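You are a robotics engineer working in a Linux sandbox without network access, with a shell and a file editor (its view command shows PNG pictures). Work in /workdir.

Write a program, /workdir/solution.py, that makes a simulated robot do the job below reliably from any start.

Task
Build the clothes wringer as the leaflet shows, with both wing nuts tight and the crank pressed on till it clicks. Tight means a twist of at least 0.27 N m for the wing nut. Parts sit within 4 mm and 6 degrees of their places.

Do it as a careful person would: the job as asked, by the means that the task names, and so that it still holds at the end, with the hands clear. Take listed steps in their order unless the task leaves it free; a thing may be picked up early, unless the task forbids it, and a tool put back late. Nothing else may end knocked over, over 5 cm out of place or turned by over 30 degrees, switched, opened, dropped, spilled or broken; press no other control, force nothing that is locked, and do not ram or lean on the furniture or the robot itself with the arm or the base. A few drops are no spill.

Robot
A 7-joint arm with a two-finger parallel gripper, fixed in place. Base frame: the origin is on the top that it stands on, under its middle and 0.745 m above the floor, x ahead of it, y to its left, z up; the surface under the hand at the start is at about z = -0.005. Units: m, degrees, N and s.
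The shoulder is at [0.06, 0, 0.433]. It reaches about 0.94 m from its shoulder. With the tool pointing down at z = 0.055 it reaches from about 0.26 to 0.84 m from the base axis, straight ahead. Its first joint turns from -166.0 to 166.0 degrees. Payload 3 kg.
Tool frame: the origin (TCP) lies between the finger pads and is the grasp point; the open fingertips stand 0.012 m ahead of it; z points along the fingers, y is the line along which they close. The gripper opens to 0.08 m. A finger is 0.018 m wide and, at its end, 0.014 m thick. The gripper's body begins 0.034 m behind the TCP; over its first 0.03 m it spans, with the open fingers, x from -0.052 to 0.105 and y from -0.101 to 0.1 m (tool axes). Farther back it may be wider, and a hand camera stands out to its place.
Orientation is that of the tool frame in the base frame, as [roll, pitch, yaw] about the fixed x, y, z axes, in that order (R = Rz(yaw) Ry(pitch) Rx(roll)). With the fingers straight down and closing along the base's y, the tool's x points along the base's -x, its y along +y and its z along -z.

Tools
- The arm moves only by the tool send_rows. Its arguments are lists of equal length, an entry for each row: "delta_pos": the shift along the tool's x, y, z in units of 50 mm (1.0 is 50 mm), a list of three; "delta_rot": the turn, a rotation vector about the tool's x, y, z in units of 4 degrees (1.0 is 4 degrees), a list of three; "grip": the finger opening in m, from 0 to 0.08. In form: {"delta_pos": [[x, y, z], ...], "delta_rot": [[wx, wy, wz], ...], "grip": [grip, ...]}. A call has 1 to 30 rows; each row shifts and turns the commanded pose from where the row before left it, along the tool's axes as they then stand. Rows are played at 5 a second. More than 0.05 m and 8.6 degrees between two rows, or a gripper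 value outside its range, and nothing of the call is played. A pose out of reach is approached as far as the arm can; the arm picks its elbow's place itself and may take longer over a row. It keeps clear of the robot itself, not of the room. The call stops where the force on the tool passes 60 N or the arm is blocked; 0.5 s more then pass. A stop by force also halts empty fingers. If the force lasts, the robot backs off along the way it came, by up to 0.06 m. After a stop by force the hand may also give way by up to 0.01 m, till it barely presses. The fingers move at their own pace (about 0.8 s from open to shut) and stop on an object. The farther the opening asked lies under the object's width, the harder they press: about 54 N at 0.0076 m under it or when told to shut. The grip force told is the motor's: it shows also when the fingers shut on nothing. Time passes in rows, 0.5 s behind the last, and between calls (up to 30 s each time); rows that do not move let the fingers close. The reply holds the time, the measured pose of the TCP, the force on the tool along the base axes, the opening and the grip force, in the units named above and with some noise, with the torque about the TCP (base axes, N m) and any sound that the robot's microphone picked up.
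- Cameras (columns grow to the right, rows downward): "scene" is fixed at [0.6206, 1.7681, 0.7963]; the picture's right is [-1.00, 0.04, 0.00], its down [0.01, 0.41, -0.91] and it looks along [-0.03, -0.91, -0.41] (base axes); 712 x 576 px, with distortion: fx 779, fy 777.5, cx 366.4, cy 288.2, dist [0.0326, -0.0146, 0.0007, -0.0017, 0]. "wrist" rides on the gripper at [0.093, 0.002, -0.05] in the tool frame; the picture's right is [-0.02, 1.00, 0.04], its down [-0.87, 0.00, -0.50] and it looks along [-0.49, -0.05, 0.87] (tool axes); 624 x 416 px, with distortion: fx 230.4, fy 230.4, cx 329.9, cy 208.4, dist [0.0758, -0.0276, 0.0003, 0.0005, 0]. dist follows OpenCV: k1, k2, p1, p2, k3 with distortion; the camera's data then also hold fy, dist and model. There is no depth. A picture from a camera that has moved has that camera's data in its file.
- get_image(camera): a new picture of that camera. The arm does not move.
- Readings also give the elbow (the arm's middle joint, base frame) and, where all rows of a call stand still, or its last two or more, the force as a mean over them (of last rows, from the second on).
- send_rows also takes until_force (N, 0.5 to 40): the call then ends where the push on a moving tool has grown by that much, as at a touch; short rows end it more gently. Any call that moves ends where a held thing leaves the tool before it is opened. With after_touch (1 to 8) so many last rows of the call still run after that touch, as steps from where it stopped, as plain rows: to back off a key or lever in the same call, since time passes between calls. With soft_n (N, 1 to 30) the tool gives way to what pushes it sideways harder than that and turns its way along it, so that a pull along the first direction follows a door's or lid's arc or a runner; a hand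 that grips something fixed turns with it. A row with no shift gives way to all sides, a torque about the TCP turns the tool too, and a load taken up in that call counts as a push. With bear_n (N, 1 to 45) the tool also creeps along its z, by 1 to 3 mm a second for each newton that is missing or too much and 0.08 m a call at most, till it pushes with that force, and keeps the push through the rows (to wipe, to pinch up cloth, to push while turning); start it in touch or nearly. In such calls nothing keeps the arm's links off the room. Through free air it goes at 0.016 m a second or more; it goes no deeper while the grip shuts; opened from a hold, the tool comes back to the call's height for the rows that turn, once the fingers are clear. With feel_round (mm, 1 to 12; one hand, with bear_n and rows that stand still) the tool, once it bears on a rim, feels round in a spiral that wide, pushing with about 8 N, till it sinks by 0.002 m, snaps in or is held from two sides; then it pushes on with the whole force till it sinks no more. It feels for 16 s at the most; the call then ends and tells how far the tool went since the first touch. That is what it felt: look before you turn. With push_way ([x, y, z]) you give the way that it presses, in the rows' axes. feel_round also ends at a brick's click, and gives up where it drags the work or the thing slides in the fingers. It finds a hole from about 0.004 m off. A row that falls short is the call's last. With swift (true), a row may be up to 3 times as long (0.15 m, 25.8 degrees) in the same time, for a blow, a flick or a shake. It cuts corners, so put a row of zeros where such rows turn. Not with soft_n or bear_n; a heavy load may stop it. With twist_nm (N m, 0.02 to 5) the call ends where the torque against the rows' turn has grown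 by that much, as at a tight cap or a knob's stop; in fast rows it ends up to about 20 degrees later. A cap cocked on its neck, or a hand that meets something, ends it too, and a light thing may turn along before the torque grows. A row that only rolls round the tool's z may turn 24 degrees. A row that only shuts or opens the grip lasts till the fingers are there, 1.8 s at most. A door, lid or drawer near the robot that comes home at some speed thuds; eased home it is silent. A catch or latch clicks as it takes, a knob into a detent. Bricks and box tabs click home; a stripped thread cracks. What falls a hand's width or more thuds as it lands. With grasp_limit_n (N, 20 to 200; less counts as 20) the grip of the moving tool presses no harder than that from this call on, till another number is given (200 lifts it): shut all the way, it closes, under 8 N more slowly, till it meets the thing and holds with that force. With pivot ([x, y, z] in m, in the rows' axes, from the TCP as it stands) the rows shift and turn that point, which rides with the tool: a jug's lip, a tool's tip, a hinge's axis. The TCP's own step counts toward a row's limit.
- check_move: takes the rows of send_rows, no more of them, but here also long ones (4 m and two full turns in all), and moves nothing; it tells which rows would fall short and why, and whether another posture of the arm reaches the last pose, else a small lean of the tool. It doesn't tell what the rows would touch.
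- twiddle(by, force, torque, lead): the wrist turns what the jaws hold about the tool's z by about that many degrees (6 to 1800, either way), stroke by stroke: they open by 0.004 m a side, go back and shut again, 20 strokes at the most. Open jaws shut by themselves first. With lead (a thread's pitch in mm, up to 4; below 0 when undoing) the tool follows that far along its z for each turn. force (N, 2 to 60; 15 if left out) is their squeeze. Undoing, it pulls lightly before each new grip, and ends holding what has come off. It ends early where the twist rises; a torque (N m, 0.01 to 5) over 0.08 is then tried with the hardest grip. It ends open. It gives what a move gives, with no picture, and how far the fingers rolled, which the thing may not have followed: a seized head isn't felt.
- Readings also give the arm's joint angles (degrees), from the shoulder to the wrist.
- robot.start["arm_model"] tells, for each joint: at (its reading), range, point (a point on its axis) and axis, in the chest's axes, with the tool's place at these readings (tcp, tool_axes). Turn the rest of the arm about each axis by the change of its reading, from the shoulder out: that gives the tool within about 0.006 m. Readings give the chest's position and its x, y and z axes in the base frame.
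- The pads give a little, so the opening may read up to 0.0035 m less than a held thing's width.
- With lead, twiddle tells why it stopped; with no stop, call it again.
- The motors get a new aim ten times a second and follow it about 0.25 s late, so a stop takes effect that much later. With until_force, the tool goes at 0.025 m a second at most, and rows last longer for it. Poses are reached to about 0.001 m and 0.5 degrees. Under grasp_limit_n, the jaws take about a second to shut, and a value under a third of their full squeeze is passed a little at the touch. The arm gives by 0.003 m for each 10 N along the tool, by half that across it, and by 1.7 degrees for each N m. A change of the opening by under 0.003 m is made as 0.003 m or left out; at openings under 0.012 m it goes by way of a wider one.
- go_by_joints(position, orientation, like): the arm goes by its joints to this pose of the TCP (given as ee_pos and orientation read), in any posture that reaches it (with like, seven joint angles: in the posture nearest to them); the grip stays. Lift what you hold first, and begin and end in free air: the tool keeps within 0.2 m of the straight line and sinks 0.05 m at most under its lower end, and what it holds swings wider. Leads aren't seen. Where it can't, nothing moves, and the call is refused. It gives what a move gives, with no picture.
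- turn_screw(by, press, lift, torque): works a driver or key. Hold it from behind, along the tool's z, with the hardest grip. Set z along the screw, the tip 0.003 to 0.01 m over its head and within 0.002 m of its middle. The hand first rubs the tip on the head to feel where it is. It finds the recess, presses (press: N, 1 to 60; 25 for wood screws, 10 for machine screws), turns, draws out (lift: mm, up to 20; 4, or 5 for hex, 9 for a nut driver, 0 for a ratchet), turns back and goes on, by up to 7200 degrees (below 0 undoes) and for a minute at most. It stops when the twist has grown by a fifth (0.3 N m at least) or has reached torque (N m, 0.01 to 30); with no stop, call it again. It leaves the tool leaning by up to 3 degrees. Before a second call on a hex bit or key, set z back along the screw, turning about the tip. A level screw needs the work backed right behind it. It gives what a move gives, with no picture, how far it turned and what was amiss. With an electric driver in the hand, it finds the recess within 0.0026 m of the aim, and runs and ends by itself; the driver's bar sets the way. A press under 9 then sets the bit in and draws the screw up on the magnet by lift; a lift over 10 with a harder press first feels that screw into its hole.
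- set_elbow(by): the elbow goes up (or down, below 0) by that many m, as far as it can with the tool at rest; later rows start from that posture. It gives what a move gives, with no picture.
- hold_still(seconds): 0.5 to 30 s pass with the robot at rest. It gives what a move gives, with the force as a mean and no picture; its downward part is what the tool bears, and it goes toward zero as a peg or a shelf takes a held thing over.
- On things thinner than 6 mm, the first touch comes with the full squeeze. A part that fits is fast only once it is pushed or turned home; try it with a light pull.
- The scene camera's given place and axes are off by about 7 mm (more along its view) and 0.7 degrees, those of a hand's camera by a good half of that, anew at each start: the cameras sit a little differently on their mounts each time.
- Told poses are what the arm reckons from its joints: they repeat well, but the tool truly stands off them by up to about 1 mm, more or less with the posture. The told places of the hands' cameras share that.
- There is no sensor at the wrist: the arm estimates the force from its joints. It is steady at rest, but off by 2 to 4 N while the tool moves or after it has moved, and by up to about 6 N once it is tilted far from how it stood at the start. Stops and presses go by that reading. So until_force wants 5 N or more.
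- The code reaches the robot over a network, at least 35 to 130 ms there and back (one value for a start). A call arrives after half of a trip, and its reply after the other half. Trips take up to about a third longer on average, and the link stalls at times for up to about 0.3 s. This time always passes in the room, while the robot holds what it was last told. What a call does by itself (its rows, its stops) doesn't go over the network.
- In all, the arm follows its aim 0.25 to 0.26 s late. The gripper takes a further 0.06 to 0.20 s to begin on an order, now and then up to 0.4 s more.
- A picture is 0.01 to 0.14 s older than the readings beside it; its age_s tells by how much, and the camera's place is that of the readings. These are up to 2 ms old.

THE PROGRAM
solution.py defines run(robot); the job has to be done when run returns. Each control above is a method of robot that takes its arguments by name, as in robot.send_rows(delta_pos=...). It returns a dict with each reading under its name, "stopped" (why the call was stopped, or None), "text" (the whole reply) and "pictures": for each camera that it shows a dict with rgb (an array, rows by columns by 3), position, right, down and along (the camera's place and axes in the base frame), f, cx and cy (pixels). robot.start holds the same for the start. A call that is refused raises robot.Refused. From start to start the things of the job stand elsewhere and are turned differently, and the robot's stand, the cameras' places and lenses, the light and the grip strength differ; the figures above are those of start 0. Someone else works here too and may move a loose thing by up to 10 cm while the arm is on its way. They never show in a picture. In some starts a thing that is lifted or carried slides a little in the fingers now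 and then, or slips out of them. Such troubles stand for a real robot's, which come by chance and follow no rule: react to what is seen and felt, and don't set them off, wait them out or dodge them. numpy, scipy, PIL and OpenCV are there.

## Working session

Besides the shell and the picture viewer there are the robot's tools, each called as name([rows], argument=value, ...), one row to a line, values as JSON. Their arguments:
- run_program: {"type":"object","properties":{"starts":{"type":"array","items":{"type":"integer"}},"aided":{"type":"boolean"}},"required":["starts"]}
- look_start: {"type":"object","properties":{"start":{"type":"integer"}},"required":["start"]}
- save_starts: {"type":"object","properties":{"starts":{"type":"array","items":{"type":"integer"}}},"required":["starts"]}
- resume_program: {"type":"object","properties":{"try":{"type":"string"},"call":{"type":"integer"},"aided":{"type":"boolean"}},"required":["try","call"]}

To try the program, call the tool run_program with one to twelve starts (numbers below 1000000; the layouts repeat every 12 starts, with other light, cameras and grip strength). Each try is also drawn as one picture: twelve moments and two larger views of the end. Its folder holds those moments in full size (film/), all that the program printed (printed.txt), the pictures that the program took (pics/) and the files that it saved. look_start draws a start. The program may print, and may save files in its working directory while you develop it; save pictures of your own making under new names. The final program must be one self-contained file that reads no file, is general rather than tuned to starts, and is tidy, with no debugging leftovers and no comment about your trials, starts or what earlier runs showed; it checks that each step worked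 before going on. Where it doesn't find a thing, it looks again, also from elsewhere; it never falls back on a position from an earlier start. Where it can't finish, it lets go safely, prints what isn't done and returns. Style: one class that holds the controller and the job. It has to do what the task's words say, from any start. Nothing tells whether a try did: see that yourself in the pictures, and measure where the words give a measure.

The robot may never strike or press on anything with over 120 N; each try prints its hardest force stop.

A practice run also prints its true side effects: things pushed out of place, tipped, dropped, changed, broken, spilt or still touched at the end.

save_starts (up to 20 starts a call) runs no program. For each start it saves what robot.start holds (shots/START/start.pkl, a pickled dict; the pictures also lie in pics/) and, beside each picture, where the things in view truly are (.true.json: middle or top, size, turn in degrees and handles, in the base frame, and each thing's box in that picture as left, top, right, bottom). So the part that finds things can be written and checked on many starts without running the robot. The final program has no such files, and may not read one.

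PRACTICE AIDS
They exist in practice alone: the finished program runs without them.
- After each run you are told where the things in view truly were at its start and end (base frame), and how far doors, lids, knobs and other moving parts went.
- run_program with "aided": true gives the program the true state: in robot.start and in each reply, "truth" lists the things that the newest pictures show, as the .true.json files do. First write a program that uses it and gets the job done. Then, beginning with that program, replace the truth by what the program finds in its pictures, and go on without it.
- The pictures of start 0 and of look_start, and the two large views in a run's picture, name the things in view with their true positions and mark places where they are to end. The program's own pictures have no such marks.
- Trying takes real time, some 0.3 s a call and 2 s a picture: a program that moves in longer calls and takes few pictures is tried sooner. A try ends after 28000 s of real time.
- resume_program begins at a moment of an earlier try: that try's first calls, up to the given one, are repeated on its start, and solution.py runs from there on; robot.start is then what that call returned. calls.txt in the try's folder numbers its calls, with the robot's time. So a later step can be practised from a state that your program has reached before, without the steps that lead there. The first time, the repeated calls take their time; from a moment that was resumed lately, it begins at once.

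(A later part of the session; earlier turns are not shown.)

```bash
cd /workdir && cat src/h_act.py
```

```text
    # ------------------------------------------------------------ taking and setting down

    def inspect(self, plan):
        """Looks at a part from close by on the way to its grasp; tells whether the plan still holds."""
        part, s = plan.part, plan.part.kind.solid
        at = plan.T @ plan.grasp.G
        top = apply(part.T, s.corners)[:, 2].max()
        hover = backed(at, top - at[2, 3] + 32 * MM)
        upright = pose(swing(at[:3, 2], -EZ)[:3, :3] @ at[:3, :3], np.r_[at[:2, 3], top + 55 * MM])
        first = [raised(T, up * MM) @ at_mm(-back, 0, 0) for up in (0, 30, 70, 110) for back in (60, 30)
                 for T in (upright, raised(hover, 20 * MM))]
        self.grip = min(plan.opening, 0.08)
        first = next((T for T in first if self.strain(T) < 9 and self.room(T) >= FREE_AIR), raised(hover, 0.05))
        views = [self.picture() for T in (first, hover) if self.travel(T)]
        arrived = norm((self.tool - hover)[:3, 3]) < 6 * MM and turn_between(self.tool, hover) < 3
        if not arrived:
            self.shunned.append(at)
        if not views:
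            return False
        self.review(views, part)
        if not self.confirm(part, plan.T, views):
            return False
        still = norm((part.T - plan.T)[:3, 3]) < 6 * MM and turn_between(part.T, plan.T) < 10
        plan.T = part.T
        at, things = plan.T @ plan.grasp.G, self.obstacles(part)
        return (arrived and still and not any(other.T is None and other.near is not None for other in self.parts)
                and min(gap(piece, thing, MM) for piece in self.hand(at, self.grip) for thing in things) > -MM)

    def take(self, plan):
        """Grasps a part from over it and lifts it; tells whether it is in the hand."""
        part, grasp, start = plan.part, plan.grasp, self.tool
        at, gentle = plan.T @ grasp.G, part.kind.name in ("pan", "washer") or not (grasp.firm or part.kind.large)
        self.steer(backed(at, self.tool[2, 3] - at[2, 3] - 12 * MM), step=0.008, rest=0)
        for height in (14, 3) if outward(at).any() else (3,):
            self.feel(backed(at, height * MM), 9)
        left = self.feel(at, 9)
        if left < 2.5 * MM:
            if grasp.grounded:
                self.steer(raised(at, -7 * MM), step=MM / 2, until_force=5)
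            self.set_grip(0, grasp_limit_n=30 if gentle else 200)
            slip = inverse(self.tool) @ at
            log("took", part.kind.name, "width", round(grasp.width / MM, 1), self.opening / MM, slip[:3, 3] / MM, self.reply["grip_force"])  # DEV
            if abs(self.opening - grasp.width) < 4.5 * MM or not grasp.firm and self.opening > 6 * MM:
                self.held, self.width, self.askew = part, self.opening, False
                self.hold = pose(rotation(rotvec(slip) * EY), slip[:3, 3] * [1, 0, 1]) @ inverse(grasp.H)
                self.steer(raised(self.tool, 0.015 if outward(at).any() else 0.025), step=0.008, rest=0)
                return self.held is not None
            self.set_grip(plan.opening)
            self.lose(part)
        log("TAKE FAILED")  # DEV
        self.shunned.append(at)
        self.steer(start, step=0.01)
        return False

    def check_hold(self):
        """Looks at the part in the hand; tells whether it still sits as it did. A spring is too slight to be judged so.

        That it has slid down must fit the picture clearly better than that it hasn't, and a slide aside better again.
        """
        kind, s = self.held.kind, self.held.kind.solid
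        if kind.name == "spring":
            return True
        view = self.picture()
        palm, *fingers = self.hand(view.tool, self.opening)
        view.free = ~silhouette(view, *palm, 2)
        others, was = fingers + self.scenery(self.held), view.tool @ self.hold
        axes, to_beat, found = swing(view.tool[:3, 2], -backward(view.tool)) @ view.tool, 0.2, was
        pitches = np.arange(-6, 7) * (5 if kind.name in ("nut", "guide") else 2)
        scores = []  # DEV
        for down, aside, slide in ((0, 0, 0.1), (8, 1, 2), (6, 9, 2)):
            shifts = np.array([[x, 0, z] for x in range(-aside, aside + 1) for z in range(down + 1)]) @ axes[:3, :3].T * MM
            rough = sorted((best_shift(s, view.tool @ about(3 * MM * EZ, turn(EY, pitch)) @ self.hold, [view], shifts, 2, others, 100)
                            for pitch in (pitches if down else [0])), key=lambda f: -f[0])
            fits = [refine(s, T, [view], (4, 3, 2, 1.3, 0.9, 0.6), others, (axes, (0.1, 0.1, slide, 0.3, 4 * slide, 0.3)))
                    for T in [was] + [T for _, T in rough[:4]]]
            score, T = max(((support(s, T, [view], others), T) for T in fits), key=lambda f: f[0])
            scores.append(score)  # DEV
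            if score > to_beat:
                to_beat, found = 1.15 * score, unspun(kind, T, was)
        slid = np.linalg.norm(apply(found, s.corners) - apply(was, s.corners), axis=1).max()
        log("hold", kind.name, round(slid / MM, 1), (inverse(view.tool) @ found - self.hold)[:3, 3] / MM, np.degrees(rotvec(inverse(view.tool) @ found @ inverse(self.hold))), np.round(scores, 2).tolist(), true_error(self, kind, was), true_error(self, kind, found))  # DEV
        show(self, [view], kind, found)  # DEV
        if slid < 1.5 * MM:
            return True
        log("SLID")  # DEV
        self.hold = inverse(view.tool) @ found
        return False

    def in_plain_view(self, T):
        """Whether the camera would see the held part with the tool at T."""
        points = apply(T @ self.hold, self.held.kind.solid.points)
        return unblocked(Record(T=T @ self.mount), points, self.scenery(self.held)).mean() > 0.8

    def bite(self, goal):
        """How far past the rim of its guides a part has to sink to be surely in them; a tilted one binds early."""
        return MM / np.tan(np.radians(goal.tilt)) if goal.tilt else 3 * MM if goal.seat.kind.name == "spring" else 6 * MM

    def lower(self, end, out):
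        """Moves the tool against a direction to a pose, or till the held part is stopped; gives the way that is left."""
        for force in (7, 9):
            if not self.held or self.steer(end, step=0.003, until_force=force) or (self.tool - end)[:3, 3] @ out < 3 * MM:
                break
        return (self.tool - end)[:3, 3] @ out

    def insert(self, goal, out):
        """Lowers the held part into its guides, trying to the sides where it meets their rim; tells whether it went in."""
        kind, depth, beyond = self.held.kind, goal.seat.entry - goal.drop, MM * (goal.drop == 0)
        rings = ((0, 1), (1.2, 6), (2.4, 10))[:2 + goal.seat.missed]
        asides = [swing(EZ, out)[:3, :3] @ turn(EZ, a)[:3, 0] * radius * MM for radius, count in rings
                  for a in np.arange(count) * 360 / count]
        end = goal.T @ inverse(self.hold)
        self.steer(shift(out * (depth + 7 * MM)) @ end)
        for aside in asides:
            self.steer(shift(out * (depth + 3 * MM) + aside) @ end)
            left = self.lower(shift(aside - out * beyond) @ end, out) - beyond
            if self.askew:
                return False
            log("left", round(left / MM, 1), "of", round(depth / MM, 1), aside @ self.frame[:3, :3] / MM, true_error(self, kind, self.tool @ self.hold))  # DEV
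            inside = left < max(2.5 * MM, depth - self.bite(goal))
            steady = not (kind.large or not inside and not aside.any()) or self.check_hold()
            if inside and (steady or self.misfit(kind, self.tool @ self.hold, goal.T) < 5 * MM):
                return True
            self.steer(shift(out * (depth + (3 if steady else 14) * MM - left)) @ self.tool)
            if not steady:
                return False
        goal.seat.missed = True
        return False

    def misfit(self, kind, T, goal):
        """How far a part at pose T is, at its worst point, from lying as it would at the goal."""
        corners = kind.solid.corners
        return min(np.linalg.norm(apply(unspun(kind, P, goal), corners) - apply(goal, corners), axis=1).max()
                   for P in lookalikes(kind, T))

    def carry(self, goal):
        """Takes the held part to a tool pose; a small one goes round the front of the frame rather than across it."""
        x, y, _ = apply(inverse(self.frame), np.linspace(self.tool[:3, 3], goal[:3, 3])).T
        across = np.mean((np.abs(x) < 0.14) & (y > -0.085) & (y < 0.06)) * np.hypot(np.ptp(x), np.ptp(y))
        for along in np.clip(x[[0, -1]], -0.18, 0.18) if across > 0.12 and not self.held.kind.large else ():
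            stops = (pose(goal[:3, :3], np.r_[apply(self.frame, [along, -0.14, 0])[:2], z]) for z in HEIGHTS[2:])
            stop = next((T for T in stops if self.strain(T) < 9 and self.room(T) >= FREE_AIR), None)
            if stop is None or not self.travel(stop):
                break
        return not self.askew and self.travel(goal)

    def deliver(self, goal, firm):
        """Brings the held part to the goal or, failing that, to a free place; gives the goal that it has reached."""
        part, kind = self.held, self.held.kind
        for attempt in range(7):
            out = goal.T[:3, 2] if goal.seat and kind.name == "crank" else EZ
            over, hold = 14 * MM + (goal.seat.entry - goal.drop if goal.seat else 0), self.hold
            arrived = not self.askew and self.carry(shift(out * over) @ goal.T @ inverse(hold)) and not self.askew
            if arrived and (not firm or self.check_hold()):
                if not goal.seat:
                    self.lower(raised(goal.T, -MM) @ inverse(hold), EZ)
                if (not goal.seat or self.insert(goal, out)) and not self.askew:
                    return goal
            if not self.held or self.askew and not goal.seat:
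                break
            slid = hold is not self.hold
            if not slid and not self.askew:
                self.shunned.append(goal.T @ inverse(hold))
            again = attempt < 4 and not self.askew and (not arrived or slid and not (goal.seat and kind.name == "bar"))
            goals = again and (self.seat_goals(goal.seat) if goal.seat else self.berth_goals(kind, goal.rest, 0))
            plan = goals and self.plan(part, goals, self.obstacles(part)) or self.plan_aside(part)
            log("REPLAN", arrived, slid, plan and bool(plan.goal.seat))  # DEV
            if not plan:
                break
            goal = plan.goal
        if self.held:
            self.set_down([] if goal.seat else [goal.T])
        return None

    def set_down(self, places=()):
        """Sets the held part down by touch, at one of the poses or else where it was taken from."""
        part = self.held
        for T in [raised(P @ inverse(self.hold), up) for P in [*places, part.T] for up in (0.04, 0.08)]:
            if not self.held or self.travel(T):
                break
        self.lower(raised(self.tool, self.floors[0] - self.tool[2, 3]), EZ)
        if self.held:
            self.let_go()
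            self.lose_fallen(part)

    def let_go(self):
        """Opens the fingers a little and draws them off."""
        self.held.T, self.held = self.tool @ self.hold, None
        self.set_grip(self.opening + LET_GO + MM)
        away = self.way_out(self.aim)
        self.steer(self.aim @ at_mm(0, 0, -35) if away is None else away, step=0.006)

    def press_on(self, seat):
        """Pushes the held crank along its shaft until it clicks, then draws the rollers back to the middle."""
        def short():
            return (self.tool @ self.hold - seat.T)[:3, 3] @ out

        def clicked():
            return "snap" in self.heard or "click" in self.heard

        out, pushes = seat.T[:3, 2], []
        while self.held and len(pushes) < 30 and short() > -8 * MM and not (pushes and pushes[-1] - min(pushes) > 14):
            last, stride = clicked(), out * max(MM, short() / 2)
            self.play([shift(-stride * k / 4) @ self.aim for k in (1, 2, 3, 4, 4, 4)])
            pushes.append(self.reply["ft_force"] @ out)
            log("press", last, short() / MM, pushes[-1])  # DEV
            if last:
                break
        for _ in range(2):
            self.steer(shift(-out * short()) @ self.tool, step=MM)
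        return clicked()

    def see_seated(self, part, seat, views):
        """The support and pose of a part that was let go on its way into a seat."""
        kind, s, others = part.kind, part.kind.solid, self.scenery(part)
        goal = min(lookalikes(kind, seat.T), key=lambda T: turn_between(T, part.T))
        if kind.name in ("nut", "crank"):
            starts = [goal @ turn(EZ, a) for a in range(0, 180 if kind.name == "nut" else 360, 6)]
            shifts = np.arange(-9, 9, 0.5)[:, None] * MM * goal[:3, 2]
        else:
            starts = [goal, pose(part.T[:3, :3], goal[:3, 3])]
            shifts = np.arange(-MM, seat.entry + 3 * MM, MM / 2)[:, None] * EZ
        rough = sorted((best_shift(s, T, views, shifts, 1, others, 100) for T in starts), key=lambda f: -f[0])
        fits = [refine(s, T, views, (2, 1.3, 0.9, 0.6), others, (goal, (0.5, 0.5, 1, 1, 1, 3)))
                for T in [goal] + [T for _, T in rough[:2]]]
        scores = [support(s, T, views, others) for T in fits]
        best = 0 if scores[0] > 0.85 * max(scores) and len(starts) == 2 else int(np.argmax(scores))
        log("seen", kind.name, len(views), np.round(scores, 2).tolist(), (fits[best] - goal)[:3, 3] @ self.frame[:3, :3] / MM, round(turn_between(unspun(kind, fits[best], goal), goal), 1), "merit", round(self.merit(kind, fits[best], views, others), 2), "seat", true_error(self, kind, goal))  # DEV
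        show(self, views, kind, fits[best])  # DEV
        return scores[best], fits[best]

    def check_seat(self, part, seat):
        """Looks whether a part sits in its seat, and notes where it is."""
        views = [self.picture()]
        if self.pushed_frame(views) is not None:
            self.follow_frame()
        for more in (2, 0):
            score, T = self.see_seated(part, seat, views)
            off = norm(apply(T, part.kind.solid.middle * EZ) - apply(seat.T, part.kind.solid.middle * EZ))
            if score > 0.2 and off < 3.7 * MM and abs(T[:3, 2] @ seat.T[:3, 2]) > np.cos(np.radians(6)):
                part.T, part.seat = T if part.kind.name in ("nut", "crank") else seat.T, seat
                return True
            if more:
                views += self.look_round(seat.T[:3, 3], 60, more)
        log("NOT SEATED")  # DEV
        part.T = T
        if score < 0.3:
            self.lose(part)
        return False

    def carry_out(self, plan):
        """Makes a planned move; tells whether it has filled a seat."""
        log("plan", plan.part.kind.name, describe(self, plan))  # DEV
        goal = self.inspect(plan) and self.take(plan) and self.deliver(plan.goal, plan.grasp.firm)
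        if not goal:
            return False
        fast = not (goal.seat and plan.part.kind.name == "crank") or self.press_on(goal.seat)
        if self.held is None:
            return False
        self.let_go()
        if not goal.seat:
            plan.part.T = goal.rest
            if plan.goal.seat and plan.goal.seat.missed:
                self.follow_frame()
        return bool(goal.seat) and fast and self.check_seat(plan.part, goal.seat)

    # ------------------------------------------------------------ the wing nuts

    def snug(self, idle):
        """Turns on in small steps to learn whether a nut has come home, and tightens it if so.

        The torque readings are coarse, so the last few are averaged and their mean on the free thread is taken off.
        """
        twists = []
        for _ in range(40):
            self.play([self.aim @ turn(EZ, 1.5)] * 3)
            twists.append(self.reply["moment"][2] - np.mean(idle))
            log("snug", round((np.degrees(rotvec(inverse(self.tool) @ self.aim)[2])) / 1.7, 2), round(twists[-1], 2), self.joints[6], self.opening)  # DEV
            if len(twists) > 1 and min(twists[-2:]) > 1.5 * TIGHT or sum(twists[-4:]) / 4 > TIGHT:
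                return True
            if len(twists) > 9 and np.mean(twists[-6:]) < TIGHT / 5:
                break
        return False

    def tighten(self, part):
        """Runs a wing nut down its stud in half turns until it is tight; tells whether it is."""
        seat, pitch = part.seat, 1.5 * self.scale * MM
        home = self.frame[2, 3] + (POST_TOP + BAR_THICK + 3) * self.scale * MM
        wide, hub = 46 * self.scale * MM, part.kind.grasps[0].G
        upright = pose(swing(part.T[:3, 2], EZ)[:3, :3] @ part.T[:3, :3], np.r_[seat.T[:2, 3], max(part.T[2, 3], home)])
        at = min((T @ hub for T in lookalikes(part.kind, upright)), key=lambda T: abs(self.posture(T).roll + 45))
        self.grip = wide
        if not (self.travel(raised(at, 0.03)) and self.steer(raised(at, 0.01)) and self.steer(at, until_force=12)):
            return False
        tight, sweep, idle = False, 90 - self.posture(at).roll, [0.05] * 4
        for stroke in range(22):
            self.set_grip(0, grasp_limit_n=200)
            count = int(np.ceil(sweep / (15 if at[2, 3] - hub[2, 3] > home + 2 * pitch else 6)))
            sink = min(pitch * sweep / 360, at[2, 3] - hub[2, 3] - home)
            turned = self.play([raised(self.aim, -sink * k / count) @ turn(EZ, sweep * k / count) for k in range(1, count + 1)],
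                               twist_nm=0.45)
            log("stroke", stroke, turned, round((self.tool[2, 3] - hub[2, 3] - home) / MM, 1), 0, self.reply["moment"], self.reply["ft_force"], self.joints[6], self.opening)  # DEV
            if turned and self.reply["moment"][2] < 0.35:
                idle.append(self.reply["moment"][2])
            else:
                tight = self.snug(idle)
            self.aim = self.tool
            self.set_grip(wide)
            if tight:
                break
            here = pose(swing(self.tool[:3, 2], -EZ)[:3, :3] @ self.tool[:3, :3], at[:3, 3] - EZ * sink)
            back = 180 * (self.posture(here).roll > 30)
            at = here @ turn(EZ, -back)
            self.play([here @ turn(EZ, -back * k / 8) for k in range(1, 9)])
            self.steer(at)
            sweep = 90 - self.posture(at).roll
        self.steer(raised(self.tool, 0.035), step=0.008)
        views = [self.picture()]
        if self.pushed_frame(views) is not None:
            self.follow_frame()
        part.T = self.see_seated(part, seat, views)[1]
        log("TIGHT", tight, (part.T[2, 3] - home) / MM)  # DEV
        return tight and part.T[2, 3] < home + 2 * MM and "crack" not in self.heard

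    # ------------------------------------------------------------ the job

    def make_way(self, seat):
        """Moves aside the loose parts that filling a seat would hem in."""
        for part in self.parts:
            if part.kind is not seat.kind and not part.seat and part.T is not None:
                things = self.obstacles(part)
                if (gap((part.kind.solid, part.T), self.stand, 0.1) < 0.1
                        and not self.within_reach(part, things + [(seat.kind.solid, seat.T)]) and (plan := self.plan_aside(part))):
                    self.carry_out(plan)

    def fit(self, seat):
        """Does one step of the leaflet; tells whether it worked."""
        self.make_way(seat)
        stuck = 0
        for attempt in range(24):
            self.hunt(seat.kind)
            plan, self.heard = self.plan_step(seat), ""
            if not plan:
                for part in self.loose(seat.kind):
                    self.examine(part)
                plan = self.plan_next(seat)
            if plan and self.carry_out(plan):
                return seat.kind.name != "nut" or self.tighten(plan.part) or self.tighten(plan.part)
            if not plan:
                log("NO PLAN", seat.kind.name)  # DEV
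                stuck += 1
                if stuck > 3:
                    break
                for part in self.loose(seat.kind):
                    self.lose(part)
        return False

    def survey(self):
        """Finds the frame and the parts of the kit; tells whether the frame was found."""
        views = next(filter(None, map(self.find_frame, range(6))), None)
        if views:
            self.steps = self.seats()
            self.parts = [Record(kind=kind, T=None, seat=None, near=None) for kind in self.kinds.values() for _ in range(kind.count)]
            for kind in self.kinds.values():
                self.search(kind, views)
        return bool(views)

    def withdraw(self):
        """Lets go of what is held and takes the hand clear of the work."""
        if self.held:
            self.set_down()
        if self.site is not None:
            self.travel(self.stance(220, -100, 320, 250))

    def build(self):
        """Does the leaflet's steps in their order, as far as they work."""
        if self.survey():
            for seat in self.steps:
                seat.done = self.fit(seat)
                if not seat.done:
                    break

    def report(self):
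        """Prints how far the job has come."""
        left = [seat.kind.name for seat in self.steps if not seat.done]
        if not self.steps:
            print("Not done: the wringer's frame wasn't found, so nothing is fitted.")
        elif left:
            print("Not done: still to be fitted are", ", ".join(left))
        else:
            print("The wringer is built: both wing nuts are tight and the crank has clicked on.")
```

```bash
cd /workdir && cat src/e_arm.py src/f_see.py
```

```text
# Stances for looking over the table: x, y, z (mm, frame axes), the camera's heading and its added dip (degrees).
SURVEY = [(-110, -10, 220, 200, 25), (-290, -60, 200, 200, 0), (-320, -70, 220, 270, 5), (-20, -40, 220, 270, 10),
          (-70, -20, 220, 360, -10), (180, -130, 215, 380, 25), (360, -150, 140, 360, 15), (360, 30, 140, 360, 15),
          (400, -60, 140, 270, 15), (240, 20, 150, 270, 15), (250, -170, 140, 270, 15), (370, -130, 140, 200, 15),
          (300, 20, 150, 190, 15)]
LOOKOUT = 0.28  # the height from which the frame is looked for
HEIGHTS = (0.05, 0.08, 0.11, 0.15, 0.19, 0.22, 0.25, 0.28, 0.32)  # at which the tool may cross the table


class WringerBuilder:
    """The arm's controller and the job."""

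    def __init__(self, robot):
        self.robot = robot
        self.reply = self.tool = self.joints = self.opening = None
        self.parts, self.steps, self.shunned, self.mirages = [], [], [], []
        self.held = self.hold = self.width = self.frame = self.site = None
        self.heard, self.askew = "", False
        self.note(robot.start)
        self.aim, self.grip = self.tool, min(self.opening, 0.08)
        model = robot.start["arm_model"]
        joints = np.array(model["point"]) + robot.start["chest position"]
        self.shoulder = joints[1]
        self.upper_arm, self.forearm = norm(joints[3] - joints[1]), norm(joints[4] - joints[3])
        wrist = np.array(model["tool_axes"]) @ (np.array(model["point"][4]) - model["tcp"])
        self.wrist_aside, self.wrist_back = norm(wrist[:2]), -wrist[2]
        self.forearm_bend = np.radians(angle(joints[4] - joints[3], model["axis"][4]))
        self.roll_middle = np.mean(model["range"][6])
        self.mount = inverse(self.tool) @ make_view(robot.start["pictures"]["wrist"]).told
        self.lens = np.eye(4)
        self.grey = np.log(np.full(3, 128, np.float32))
        self.finger, self.palm = solid(*finger_shape(), step=3), solid(*palm_shape(self.mount[:3, 3]), step=12)
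        self.wrist = solid(*wrist_shape(), step=20)
        self.scale = 1.0

    # ------------------------------------------------------------ the arm

    def note(self, reply):
        self.reply = reply
        self.tool = pose(Rotation.from_euler("xyz", reply["orientation"], degrees=True).as_matrix(), reply["ee_pos"])
        self.joints, self.opening = np.array(reply["joint angles"]), reply["opening"]
        self.heard += "".join(line for line in reply["text"].splitlines() if line.startswith("heard"))

    def grip_holds(self):
        """Tells whether the fingers hold their part as they did; if not, notes whether it has fallen or only turned."""
        if abs(self.opening - self.width) < min(4 * MM, self.width / 2) and "left the tool" not in (self.reply["stopped"] or ""):
            return True
        self.note(self.robot.hold_still(seconds=1.0))
        log("DROPPED" if self.opening < 0.7 * MM else "ASKEW", self.held.kind.name, self.opening, self.width)  # DEV
        self.width, self.askew = self.opening, True
        if self.opening < 0.7 * MM:
            self.lose_fallen(self.held)
            self.held = None
        return False

    def posture(self, T):
        """The arm with its elbow up and the tool at T, for one pose or an array of them."""
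        x, z = T[..., :3, 0], T[..., :3, 2]
        knuckle = T[..., :3, 3] - z * self.wrist_back - self.shoulder
        inward = unit(z * dot(knuckle, z)[..., None] - knuckle)
        span = knuckle + inward * self.wrist_aside
        length, out = np.sqrt(dot(span, span)), unit(span * [1, 1, 0])
        cosine = (length ** 2 + self.forearm ** 2 - self.upper_arm ** 2) / (2 * length * self.forearm)
        dip = (np.arccos(np.clip(cosine, -1, 1)) - np.arcsin(span[..., 2] / length) + self.forearm_bend)[..., None]
        axis, level = out * np.cos(dip) - EZ * np.sin(dip), np.cross(EZ, out)
        roll = np.degrees(np.arctan2(dot(np.cross(inward, x), z), dot(inward, x))) - self.roll_middle
        return Record(wrist=span + self.shoulder, axis=axis, roll=(roll + 180) % 360 - 180,
                      bend=np.degrees(np.arcsin(dot(np.cross(axis, z), level))), aside=dot(z, level),
                      spare=self.upper_arm + self.forearm - length)

    def lean_and_heading(self, T):
        """A tool pose as a lean from straight down and a heading, counted the way that the last joint can turn."""
        lean = swing(-EZ, T[:3, 2])
        x = lean[:3, :3].T @ T[:3, 0]
        heading = np.degrees(np.arctan2(-x[1], -x[0]))
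        out = T[:3, 3] - T[:3, 2] * self.wrist_back - self.shoulder
        near = np.degrees(np.arctan2(out[1], out[0])) - self.posture(T).roll - self.roll_middle
        return rotvec(lean), (heading - near + 180) % 360 - 180 + near

    def between(self, A, B, step, swivel):
        """Tool poses from A to B, at most step metres and swivel degrees apart, easing in and out."""
        (lean_a, heading_a), (lean_b, heading_b) = self.lean_and_heading(A), self.lean_and_heading(B)
        sweep = abs(heading_b - heading_a) + np.degrees(norm(lean_b - lean_a))
        count = max(1, int(np.ceil(max(norm(B[:3, 3] - A[:3, 3]) / step, sweep / swivel))))
        pace = np.ones(count) if count < 3 else np.r_[0.4, np.ones(count), 0.4]
        return [pose(rotation(lean_a + (lean_b - lean_a) * u), A[:3, 3] + (B[:3, 3] - A[:3, 3]) * u)
                @ turn(EZ, heading_a + (heading_b - heading_a) * u) @ turn(EY, 180) for u in np.cumsum(pace) / pace.sum()]

    def play(self, poses, **options):
        """Sends the tool through the poses, one row each; tells whether all of them were played without mishap."""
        for first in range(0, len(poses), 30):
            batch = [rounded(T) for T in poses[first:first + 30]]
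            rows = [inverse(a) @ b for a, b in zip([rounded(self.aim)] + batch, batch)]
            try:
                self.note(self.robot.send_rows(delta_pos=[(row[:3, 3] / 0.05).round(7).tolist() for row in rows],
                                               delta_rot=[(np.degrees(rotvec(row)) / 4).round(7).tolist() for row in rows],
                                               grip=[float(self.grip)] * len(rows), **options))
            except self.robot.Refused:
                log("Refused", traceback.format_exc()[-300:])  # DEV
                return False
            self.aim = batch[-1]
            log("  play", len(rows), options or "", "at", self.where(), "err", (self.tool[:3, 3] - self.aim[:3, 3]) / MM, round(turn_between(self.tool, self.aim), 2), self.reply["ft_force"], "open", self.opening, "q", self.joints.round().tolist(), self.reply["stopped"] or "")  # DEV
            short = self.reply["stopped"] or "out of reach" in self.reply["text"] or norm((self.tool - self.aim)[:3, 3]) > 0.03
            log("SHORT", [l for l in self.reply["text"].splitlines() if "reach" in l]) if short and not self.reply["stopped"] else 0  # DEV
            if self.held and not self.grip_holds() or short:
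                self.aim = self.tool
                return False
        return True

    def move(self, *goals, step=0.04, swivel=8.0, rest=0):
        """Moves through free air by way of the given poses; tells whether the tool arrived."""
        poses = []
        for a, b in zip((self.aim,) + goals, goals):
            poses += self.between(a, b, step, swivel)
        self.play(poses + poses[-1:] * rest)
        miss = inverse(self.aim) @ self.tool
        share = 1.0 if norm(miss[:3, 3]) > 2 * MM or turn_between(miss, np.eye(4)) > 1 else 0.2 * (len(poses) > 3)
        self.aim = self.aim @ pose(rotation(rotvec(miss) * share), miss[:3, 3] * share)
        return norm(self.tool[:3, 3] - goals[-1][:3, 3]) < 6 * MM and turn_between(self.tool, goals[-1]) < 3

    def steer(self, goal, step=0.004, rest=1, **options):
        """A short move that also makes up for what the tool now stands off its aim."""
        return self.play((poses := self.between(self.aim, goal @ inverse(self.tool) @ self.aim, step, 3.0))
                         + poses[-1:] * rest, **options)

    def feel(self, goal, force, step=0.004):
        """Steers to a pose until something stands in the way; gives the distance that is left."""
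        left, held = np.inf, self.held
        while not self.steer(goal, step, until_force=force) and self.held is held:
            before, left = left, norm((self.tool - goal)[:3, 3])
            if left < 1.5 * MM or left > before - MM:
                break
        return norm((self.tool - goal)[:3, 3])

    def set_grip(self, opening, **options):
        self.grip = float(np.clip(opening, 0, 0.08))
        self.play([self.aim] * 2, **options)

    def picture(self):
        """A new view from the hand's camera, which also tells the tool's pose more finely than the readings."""
        picture = self.robot.get_image(camera="wrist")["pictures"]["wrist"]
        view = make_view(picture)
        view.T, view.tool, view.opening = view.told @ self.lens, view.told @ inverse(self.mount), self.opening
        self.balance(view)
        view.id = keep_shot(picture, self)  # DEV
        return view

    def stance(self, x, y, z, heading, pitch=0.0):
        """A tool pose over the board's point (mm): the camera looks along heading, and further down by pitch."""
        return self.site @ at_mm(x, y, z) @ turn(EZ, heading) @ turn(EY, 180 + pitch)

    # ------------------------------------------------------------ finding things

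    def spot(self, x, y, z):
        """A pose in the axes that the frame had at first, from mm at the kit's nominal size."""
        return self.site @ shift(np.array([x, y, z]) * self.scale * MM)

    def set_scene(self, frame):
        """Builds the solids of the kit and of all that stands round the frame."""
        self.frame = self.site = frame
        self.kinds = kit(self.scale, self.hand)
        self.stand = (solid(*frame_shape(), step=4, scale=self.scale), frame)
        self.rests = (solid(*rests_shape(), step=4, scale=self.scale), frame)
        self.board = (solid([box(*BOARD_X, *BOARD_Y, -40, BOARD_TOP)], step=50, scale=self.scale), frame)
        self.table = (solid([box(-900, 900, -900, 900, -90, TABLE_TOP)], step=900, scale=self.scale), frame)
        self.fixed = [self.table, self.board, self.stand, self.rests, (solid(*robot_shape(0), step=15), np.eye(4)),
                      (solid(*backdrop_shape(), step=15), frame)]
        self.keep_out = (solid(*robot_shape(18), step=15), np.eye(4))
        self.floors = frame[2, 3] + np.array([TABLE_TOP, BOARD_TOP, BATTEN_TOP]) * self.scale * MM

    def approach_frame(self, attempt):
        """Goes over the frame, as the scene camera or, failing that, a look round shows it; gives a view from there."""
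        def over(place):
            heading = np.degrees(np.arctan2(place[1], place[0])) - 90
            self.move(raised(self.aim, LOOKOUT - self.aim[2, 3]),
                      shift(np.r_[place[:2], LOOKOUT]) @ turn(EZ, heading) @ at_mm(-70, 0, 0) @ turn(EY, 170), rest=1)
            return self.picture()

        if attempt:
            view = over(0.55 * turn(EZ, 120 - 40 * attempt)[:3, 0])
        else:
            view = make_view(self.robot.start["pictures"]["scene"])
        frame = sight_frame(view)
        return None if frame is None else over(frame[:3, 3])

    def find_frame(self, attempt):
        """Finds the frame, and with it the kit's size and the true seat of the hand's camera; gives the views taken."""
        views = [self.approach_frame(attempt)]
        rough = views[0] and sight_frame(views[0])
        if rough is None:
            return None
        self.scale = 1.0
        self.set_scene(raised(rough, 5 * MM - rough[2, 3]))
        views += self.look_from(SURVEY)
        frame, self.scale, self.lens = calibrate(views[:7], rough, 1.0, np.eye(4), (12, 9, 7, 5, 4, 3, 2, 1.5))
        frame, self.scale, self.lens = calibrate(views, frame, self.scale, self.lens, (1.5, 1, 0.7, 0.6, 0.6))
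        self.set_scene(frame)
        for view in views:
            self.balance(view)
        log("frame", self.frame[:3, 3] / MM, self.scale, self.lens[:3, 3] / MM, support(*self.stand, views[:7]))  # DEV
        return views if support(*self.stand, views[:7]) > 0.25 else None

    def pushed_frame(self, views, reach=0.012, turns=(0,)):
        """The frame's new pose if the pictures show that it has been pushed, else None."""
        s, others = self.stand[0], self.scenery()[1:]
        rough = max((best_shift(s, self.frame @ turn(EZ, a), views, grid(reach, 0.003), 2, others, 120) for a in turns),
                    key=lambda f: f[0])[1]
        fits = [refine(s, T, views, (4, 3, 2, 1.3, 0.9, 0.6), others, LEVEL) for T in (self.frame, rough)]
        score, T = max(((support(s, T, views, others), T) for T in fits), key=lambda f: f[0])
        moved = np.linalg.norm(apply(T, s.corners) - apply(self.frame, s.corners), axis=1).max()
        log("follow", len(views), round(support(*self.stand, views, others), 2), round(score, 2), (T - self.frame)[:3, 3] @ self.frame[:3, :3] / MM, round(turn_between(T, self.frame), 2))  # DEV
        return T if moved > MM and score > max(0.3, 1.15 * support(*self.stand, views, others)) else None

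    def follow_frame(self):
        """Looks where the frame now stands; all that is fitted to it has gone along."""
        self.grip = 0.08
        views = self.look_round(self.frame[:3, 3], 240, 3)
        T = self.pushed_frame(views, 0.11, range(-24, 25, 3)) if len(views) > 1 else None
        if T is not None:
            log("FRAME MOVED")  # DEV
            for thing in self.steps + [part for part in self.parts if part.seat]:
                thing.T = T @ inverse(self.frame) @ thing.T
            self.frame = T
            self.fixed[2] = self.stand = (self.stand[0], T)

    def look_from(self, stances):
        """Pictures from those of the stances that the arm can take."""
        return [self.picture() for stance in stances if self.travel(self.stance(*stance))]

    def balance(self, view):
        """Notes where the view shows the hand and the board, and the board's colour in it."""
        view.free = ~np.any([silhouette(view, s, T, 2) for s, T in self.hand(view.tool, view.opening)], axis=0)
        if self.site is None:
            return
        x, y = np.meshgrid(np.linspace(*BOARD_X, 80), np.linspace(*BOARD_Y, 30))
        pixels = project(view, apply(self.site, np.stack([x, y, 0 * x], -1) * self.scale * MM))
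        rim = np.vstack([pixels[0], pixels[:, -1], pixels[-1, ::-1], pixels[::-1, 0]])
        view.board = cv2.fillPoly(np.zeros(view.free.shape, np.uint8), [np.clip(rim, -1e6, 1e6).astype(np.int32)], 1)
        shown = pixels[in_sight(view, pixels)]
        if len(shown) > 60:
            self.grey = np.log(np.median(sample(view.rgb, shown), axis=0) + 8).astype(np.float32)
        view.grey = self.grey

    def scenery(self, but=None):
        """All that can hide something: (solid, pose) pairs."""
        return [self.stand] + [(p.kind.solid, self.tool @ self.hold if p is self.held else p.T)
                               for p in self.parts if p is not but and p.T is not None]

    def likely_places(self, kind, views, others, count):
        """The places where the pictures agree most on something of the kind's colour that isn't known yet."""
        x, y = np.meshgrid(np.arange(-600, 620, 4.0), np.arange(-258, 260, 4.0))
        best = np.zeros(x.shape)
        for z in (8, 24) if kind.large else (0, 9, 17):
            points = apply(self.site, np.stack([x, y, 0 * x + z], -1) * MM)
            votes, weights = np.zeros(x.shape), np.full(x.shape, 0.15)
            for view in views:
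                pixels = project(view, points)
                weight = in_sight(view, pixels) * np.minimum(0.22 / np.linalg.norm(points - view.T[:3, 3], axis=2), 1) ** 3
                unknown = 1 - sample(covered(view, others).astype(np.uint8), pixels)
                votes += weight * unknown * sample(colour_map(view, kind.colour.split()[0]), pixels) / 255
                weights += weight * (0.3 + 0.7 * unknown)
            open_table = ((y < 112) | (x > 170)) & (np.linalg.norm(points[..., :2], axis=2) > 0.21)
            near, wide = (ndimage.gaussian_filter((votes / weights) ** 2 * open_table, kind.solid.radius / MM / k,
                                                  mode="constant") for k in (12, 5))
            best = np.maximum(best, near - 0.8 * wide)
        peaks = np.argwhere((best == ndimage.maximum_filter(best, 5)) & (best > max(0.01, 0.15 * best.max())))
        return [points[i, j] for i, j in sorted(peaks, key=lambda p: -best[p[0], p[1]])[:count]]

    def merit(self, kind, T, views, others):
        """How well the edges and the colour in the pictures bear out a part of this kind at pose T."""
        s, inside, around = kind.solid, [], []
        for view in views:
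            colour = colour_map(view, kind.colour) * ~covered(view, others)
            inside.append(colour[silhouette(view, s, T) & view.free])
            around.append(colour[silhouette(view, s, T, 7) & ~silhouette(view, s, T, 3) & view.free])
        fill, spill = (sum(c.sum(dtype=float) for c in cs) / 255 / (sum(map(len, cs)) + 1) for cs in (inside, around))
        self.terms = (round(support(s, T, views, others + [self.board]), 2), round(float(fill), 2), round(float(spill), 2))  # DEV
        edges = support(s, T, views, others + [self.board])
        return edges * min(1, (0.7 if kind.large else 0.3) + 2.5 * fill) + 0.25 * (fill - spill)

    def settle(self, kind, T, views, others):
        """Lays a part that is seen nearly flat on the table, the board or a batten exactly so, if that fits as well."""
        s = kind.solid
        down = nearest_rest(kind, T)
        flat, best = about(apply(T, s.middle), swing(down, -EZ)) @ T, (support(s, T, views, others) - 0.05, T)
        for floor, (under, _) in zip(self.floors, (self.table, self.board, self.rests)):
            laid = shift(EZ * (floor - apply(flat, s.corners)[:, 2].min())) @ flat
            if abs(laid[2, 3] - flat[2, 3]) < 7 * MM and angle(down, -EZ) < 25:
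                laid = refine(s, laid, views, (2, 1.3, 0.9, 0.6), others, LEVEL)
                local = apply(inverse(self.site) @ laid, s.points)
                clear = min(distance(thing[0], local).min() for thing in (self.board, self.rests)) > -1.5 * MM
                if clear and distance(under, local).min() < 1.5 * MM:
                    best = max(best, (support(s, laid, views, others), laid), key=lambda found: found[0])
        return best[1]

    def plausible(self, kind, T, others):
        """Whether a loose part can be at pose T: on something, in nothing, and about as it would come to rest."""
        s, middle = kind.solid, apply(T, kind.solid.middle)
        inside = any(distance(other, apply(inverse(P), middle)[None])[0] < 0 for other, P in others + [self.rests])
        afloat = abs(min(gap((s, T), thing, 0.01) for thing in self.fixed[:4] + others)) > (7 if kind.large else 4.5) * MM
        return not inside and not afloat and angle(nearest_rest(kind, T), -EZ) < (33 if kind.name == "bar" else 40)

    def fit_at(self, kind, place, views, others):
        """The merit and pose of the best fit of a loose part near a place."""
        def worth(T):
            """A large part's outline is much the same either way up, so what its top adds counts extra."""
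            return support(s, T, views, hiding) * (1 + 0.08 * T[2, 2] * kind.large) + self.plausible(kind, T, others)

        s, views, hiding = kind.solid, views_of(place, kind.solid.radius, views), others + [self.board]
        if len(views) < 2:
            return 0.0, None
        reach = max(0.009, s.radius * (0.8 if kind.name == "crank" else 0.45))
        rough = [T for _, T in rough_poses(kind, place, views[:4], others, reach, np.arange(7) * 4.7 * MM + self.floors[0])]
        fits = [polish(s, rough[:6], views, hiding, worth)]
        if not kind.large:
            fits = [self.settle(kind, T, views, hiding) for T in fits + rough[:3]]
        return max(((self.merit(kind, T, views, others), T) for T in fits if self.plausible(kind, T, others)),
                   key=lambda found: found[0], default=(0.0, None))

    def enough(self, kind):
        """The merit from which on a part counts as found; it is less after each hunt for it over the whole table."""
        return (0.55 if kind.large else 0.43) - 0.07 * min(kind.hunts, 2)

    def search(self, kind, views):
        """Finds the missing parts of a kind in the pictures, anywhere on the table; places that have misled count less."""
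        def doubt(T):
            return 0.15 * sum(other is kind and norm(apply(T, kind.solid.middle) - place) < 8 * MM for other, place in self.mirages)

        others, count = self.scenery(), 3 if kind.large else 5 if kind.colour in ("red", "yellow") else 9
        found = [self.fit_at(kind, place, views, others) for place in self.likely_places(kind, views, others, count)]
        found = sorted(((merit - doubt(T), T) for merit, T in found if merit > 0.3), key=lambda f: -f[0])
        self.found = list(found)  # DEV
        for part in self.parts:
            if part.kind is kind and part.T is None and found and found[0][0] > self.enough(kind):
                part.T = found[0][1]
                middle = apply(part.T, kind.solid.middle)
                found = [f for f in found if norm(apply(f[1], kind.solid.middle) - middle) > 13 * MM]

    def look_round(self, place, height, count=4):
        """Pictures of a place from several sides, from that height over it or from as near there as the arm can."""
        over = np.r_[unit(place[:2]) * np.clip(norm(place[:2]), 0.42, 0.8), place[2]]
        x, y, z = apply(inverse(self.site), over) / MM
        stances = [next((T for up in range(0, 200, 25) for front in (0, 0.6 * up + 30)
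                         if self.strain(T := self.stance(x, y - front, z + height + up, heading)) < 8 and self.room(T) >= FREE_AIR), None)
                   for heading in (190, 270, 350, 90, 230, 310)]
        now = self.lean_and_heading(self.aim)[1]
        stances = sorted([T for T in stances if T is not None][:count], key=lambda T: self.lean_and_heading(T)[1])
        if stances and now > np.mean([self.lean_and_heading(T)[1] for T in stances]):
            stances.reverse()
        return [self.picture() for T in stances if self.travel(T)]

    def lose(self, part):
        """Notes that a part is not where it was thought to be."""
        log("LOST", part.kind.name)  # DEV
        part.near = apply(part.T, part.kind.solid.middle)
        part.T = part.seat = None
        self.mirages.append((part.kind, part.near))

    def lose_fallen(self, part):
        """Notes that a part has left the hand anyhow and may lie on any of its sides."""
        part.kind.rests = part.kind.falls
        part.T, part.near = None, self.tool[:3, 3]

    def review(self, views, but=None):
        """Checks the loose parts that the pictures should show plainly."""
        for part in self.parts:
            if part is not but and not part.seat and part.T is not None:
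                s, others = part.kind.solid, self.scenery(part)
                middle = apply(part.T, s.middle)
                plain = [view for view in views_of(middle, s.radius, views, 3) if norm(view.T[:3, 3] - middle) < 0.2 + 3 * s.radius
                         and (in_sight(view, project(view, points := apply(part.T, s.points[::3])))
                              & unblocked(view, points, others + [self.board])).mean() > 0.7]
                if plain:  # DEV
                    log("  review", part.kind.name, len(plain), round(self.merit(part.kind, part.T, plain, others), 2))  # DEV
                if plain and self.merit(part.kind, part.T, plain, others) < SEEN and self.refit(part, part.T, plain)[0] < SEEN:
                    self.lose(part)

    def refit(self, part, T, views):
        """The merit and pose of a part that should lie within a few millimetres of T."""
        kind, others = part.kind, self.scenery(part) + [self.board]
        freely = refine(kind.solid, T, views, (4, 3, 2, 1.3, 0.9, 0.6), others, (np.eye(3), (3, 3, 2, 4, 4, 6)))
        fits = [unspun(kind, self.settle(kind, P, views, others), T) for P in (freely, T)]
        return max(((self.merit(kind, P, views, others[:-1]), P) for P in fits), key=lambda f: f[0])

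    def confirm(self, part, T, views):
        """Notes how a part lies that should be at T, by close pictures of it; tells whether they show it."""
        kind, others = part.kind, self.scenery(part)
        score, found = self.refit(part, T, views)
        log("inspect", kind.name, round(score, 2), self.terms, "moved", (found - T)[:3, 3] / MM, round(turn_between(T, found), 1), true_error(self, kind, found))  # DEV
        if score < 0.7:
            wider = self.fit_at(kind, apply(T, kind.solid.middle), views, others)
            log("wider", round(wider[0], 2)) if wider[0] > score + 0.08 else 0  # DEV
            score, found = wider if wider[0] > score + 0.08 else (score, found)
        show(self, views, kind, found)  # DEV
        if score < self.enough(kind) or support(kind.solid, found, views[-1:], others + [self.board]) < SEEN / 2:
            self.lose(part)
            return False
        part.T = found
        return True

    def examine(self, part):
        """Makes sure how a loose part lies, by close looks from several sides."""
        self.grip, middle = 0.08, apply(part.T, part.kind.solid.middle)
        views = self.look_round(middle, 150 if part.kind.large else 80, 3)
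        log("EXAMINE", part.kind.name, len(views))  # DEV
        if len(views) > 1:
            self.confirm(part, part.T, views)

    def hunt(self, kind=None):
        """Looks for lost parts round where they last were; for one of the given kind, also all over the table."""
        def seek(views):
            self.review(views)
            for other in self.kinds.values():
                if any(p.kind is other and p.T is None for p in self.parts):
                    self.search(other, views)
                    log("SEEK", other.name, len(views), [(round(f[0], 2), apply(inverse(self.site), f[1][:3, 3]) / MM) for f in self.found[:3]])  # DEV

        for part in self.parts:
            if part.T is None and part.near is not None:
                self.grip = 0.08
                place, part.near = np.r_[part.near[:2], self.floors[1]], None
                seek(self.look_round(place, 200 if part.kind.large else 125))
        if kind and not self.loose(kind):
            self.grip, kind.hunts = 0.08, kind.hunts + 1
            aside = 35 * turn(EZ, 130 * kind.hunts)[:2, 0]
            seek(self.look_from([(x + aside[0], y + aside[1], *rest) for x, y, *rest in SURVEY]))

    def loose(self, kind):
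        """The parts of a kind that have been seen and are not fitted yet."""
        return [part for part in self.parts if part.kind is kind and not part.seat and part.T is not None]
```

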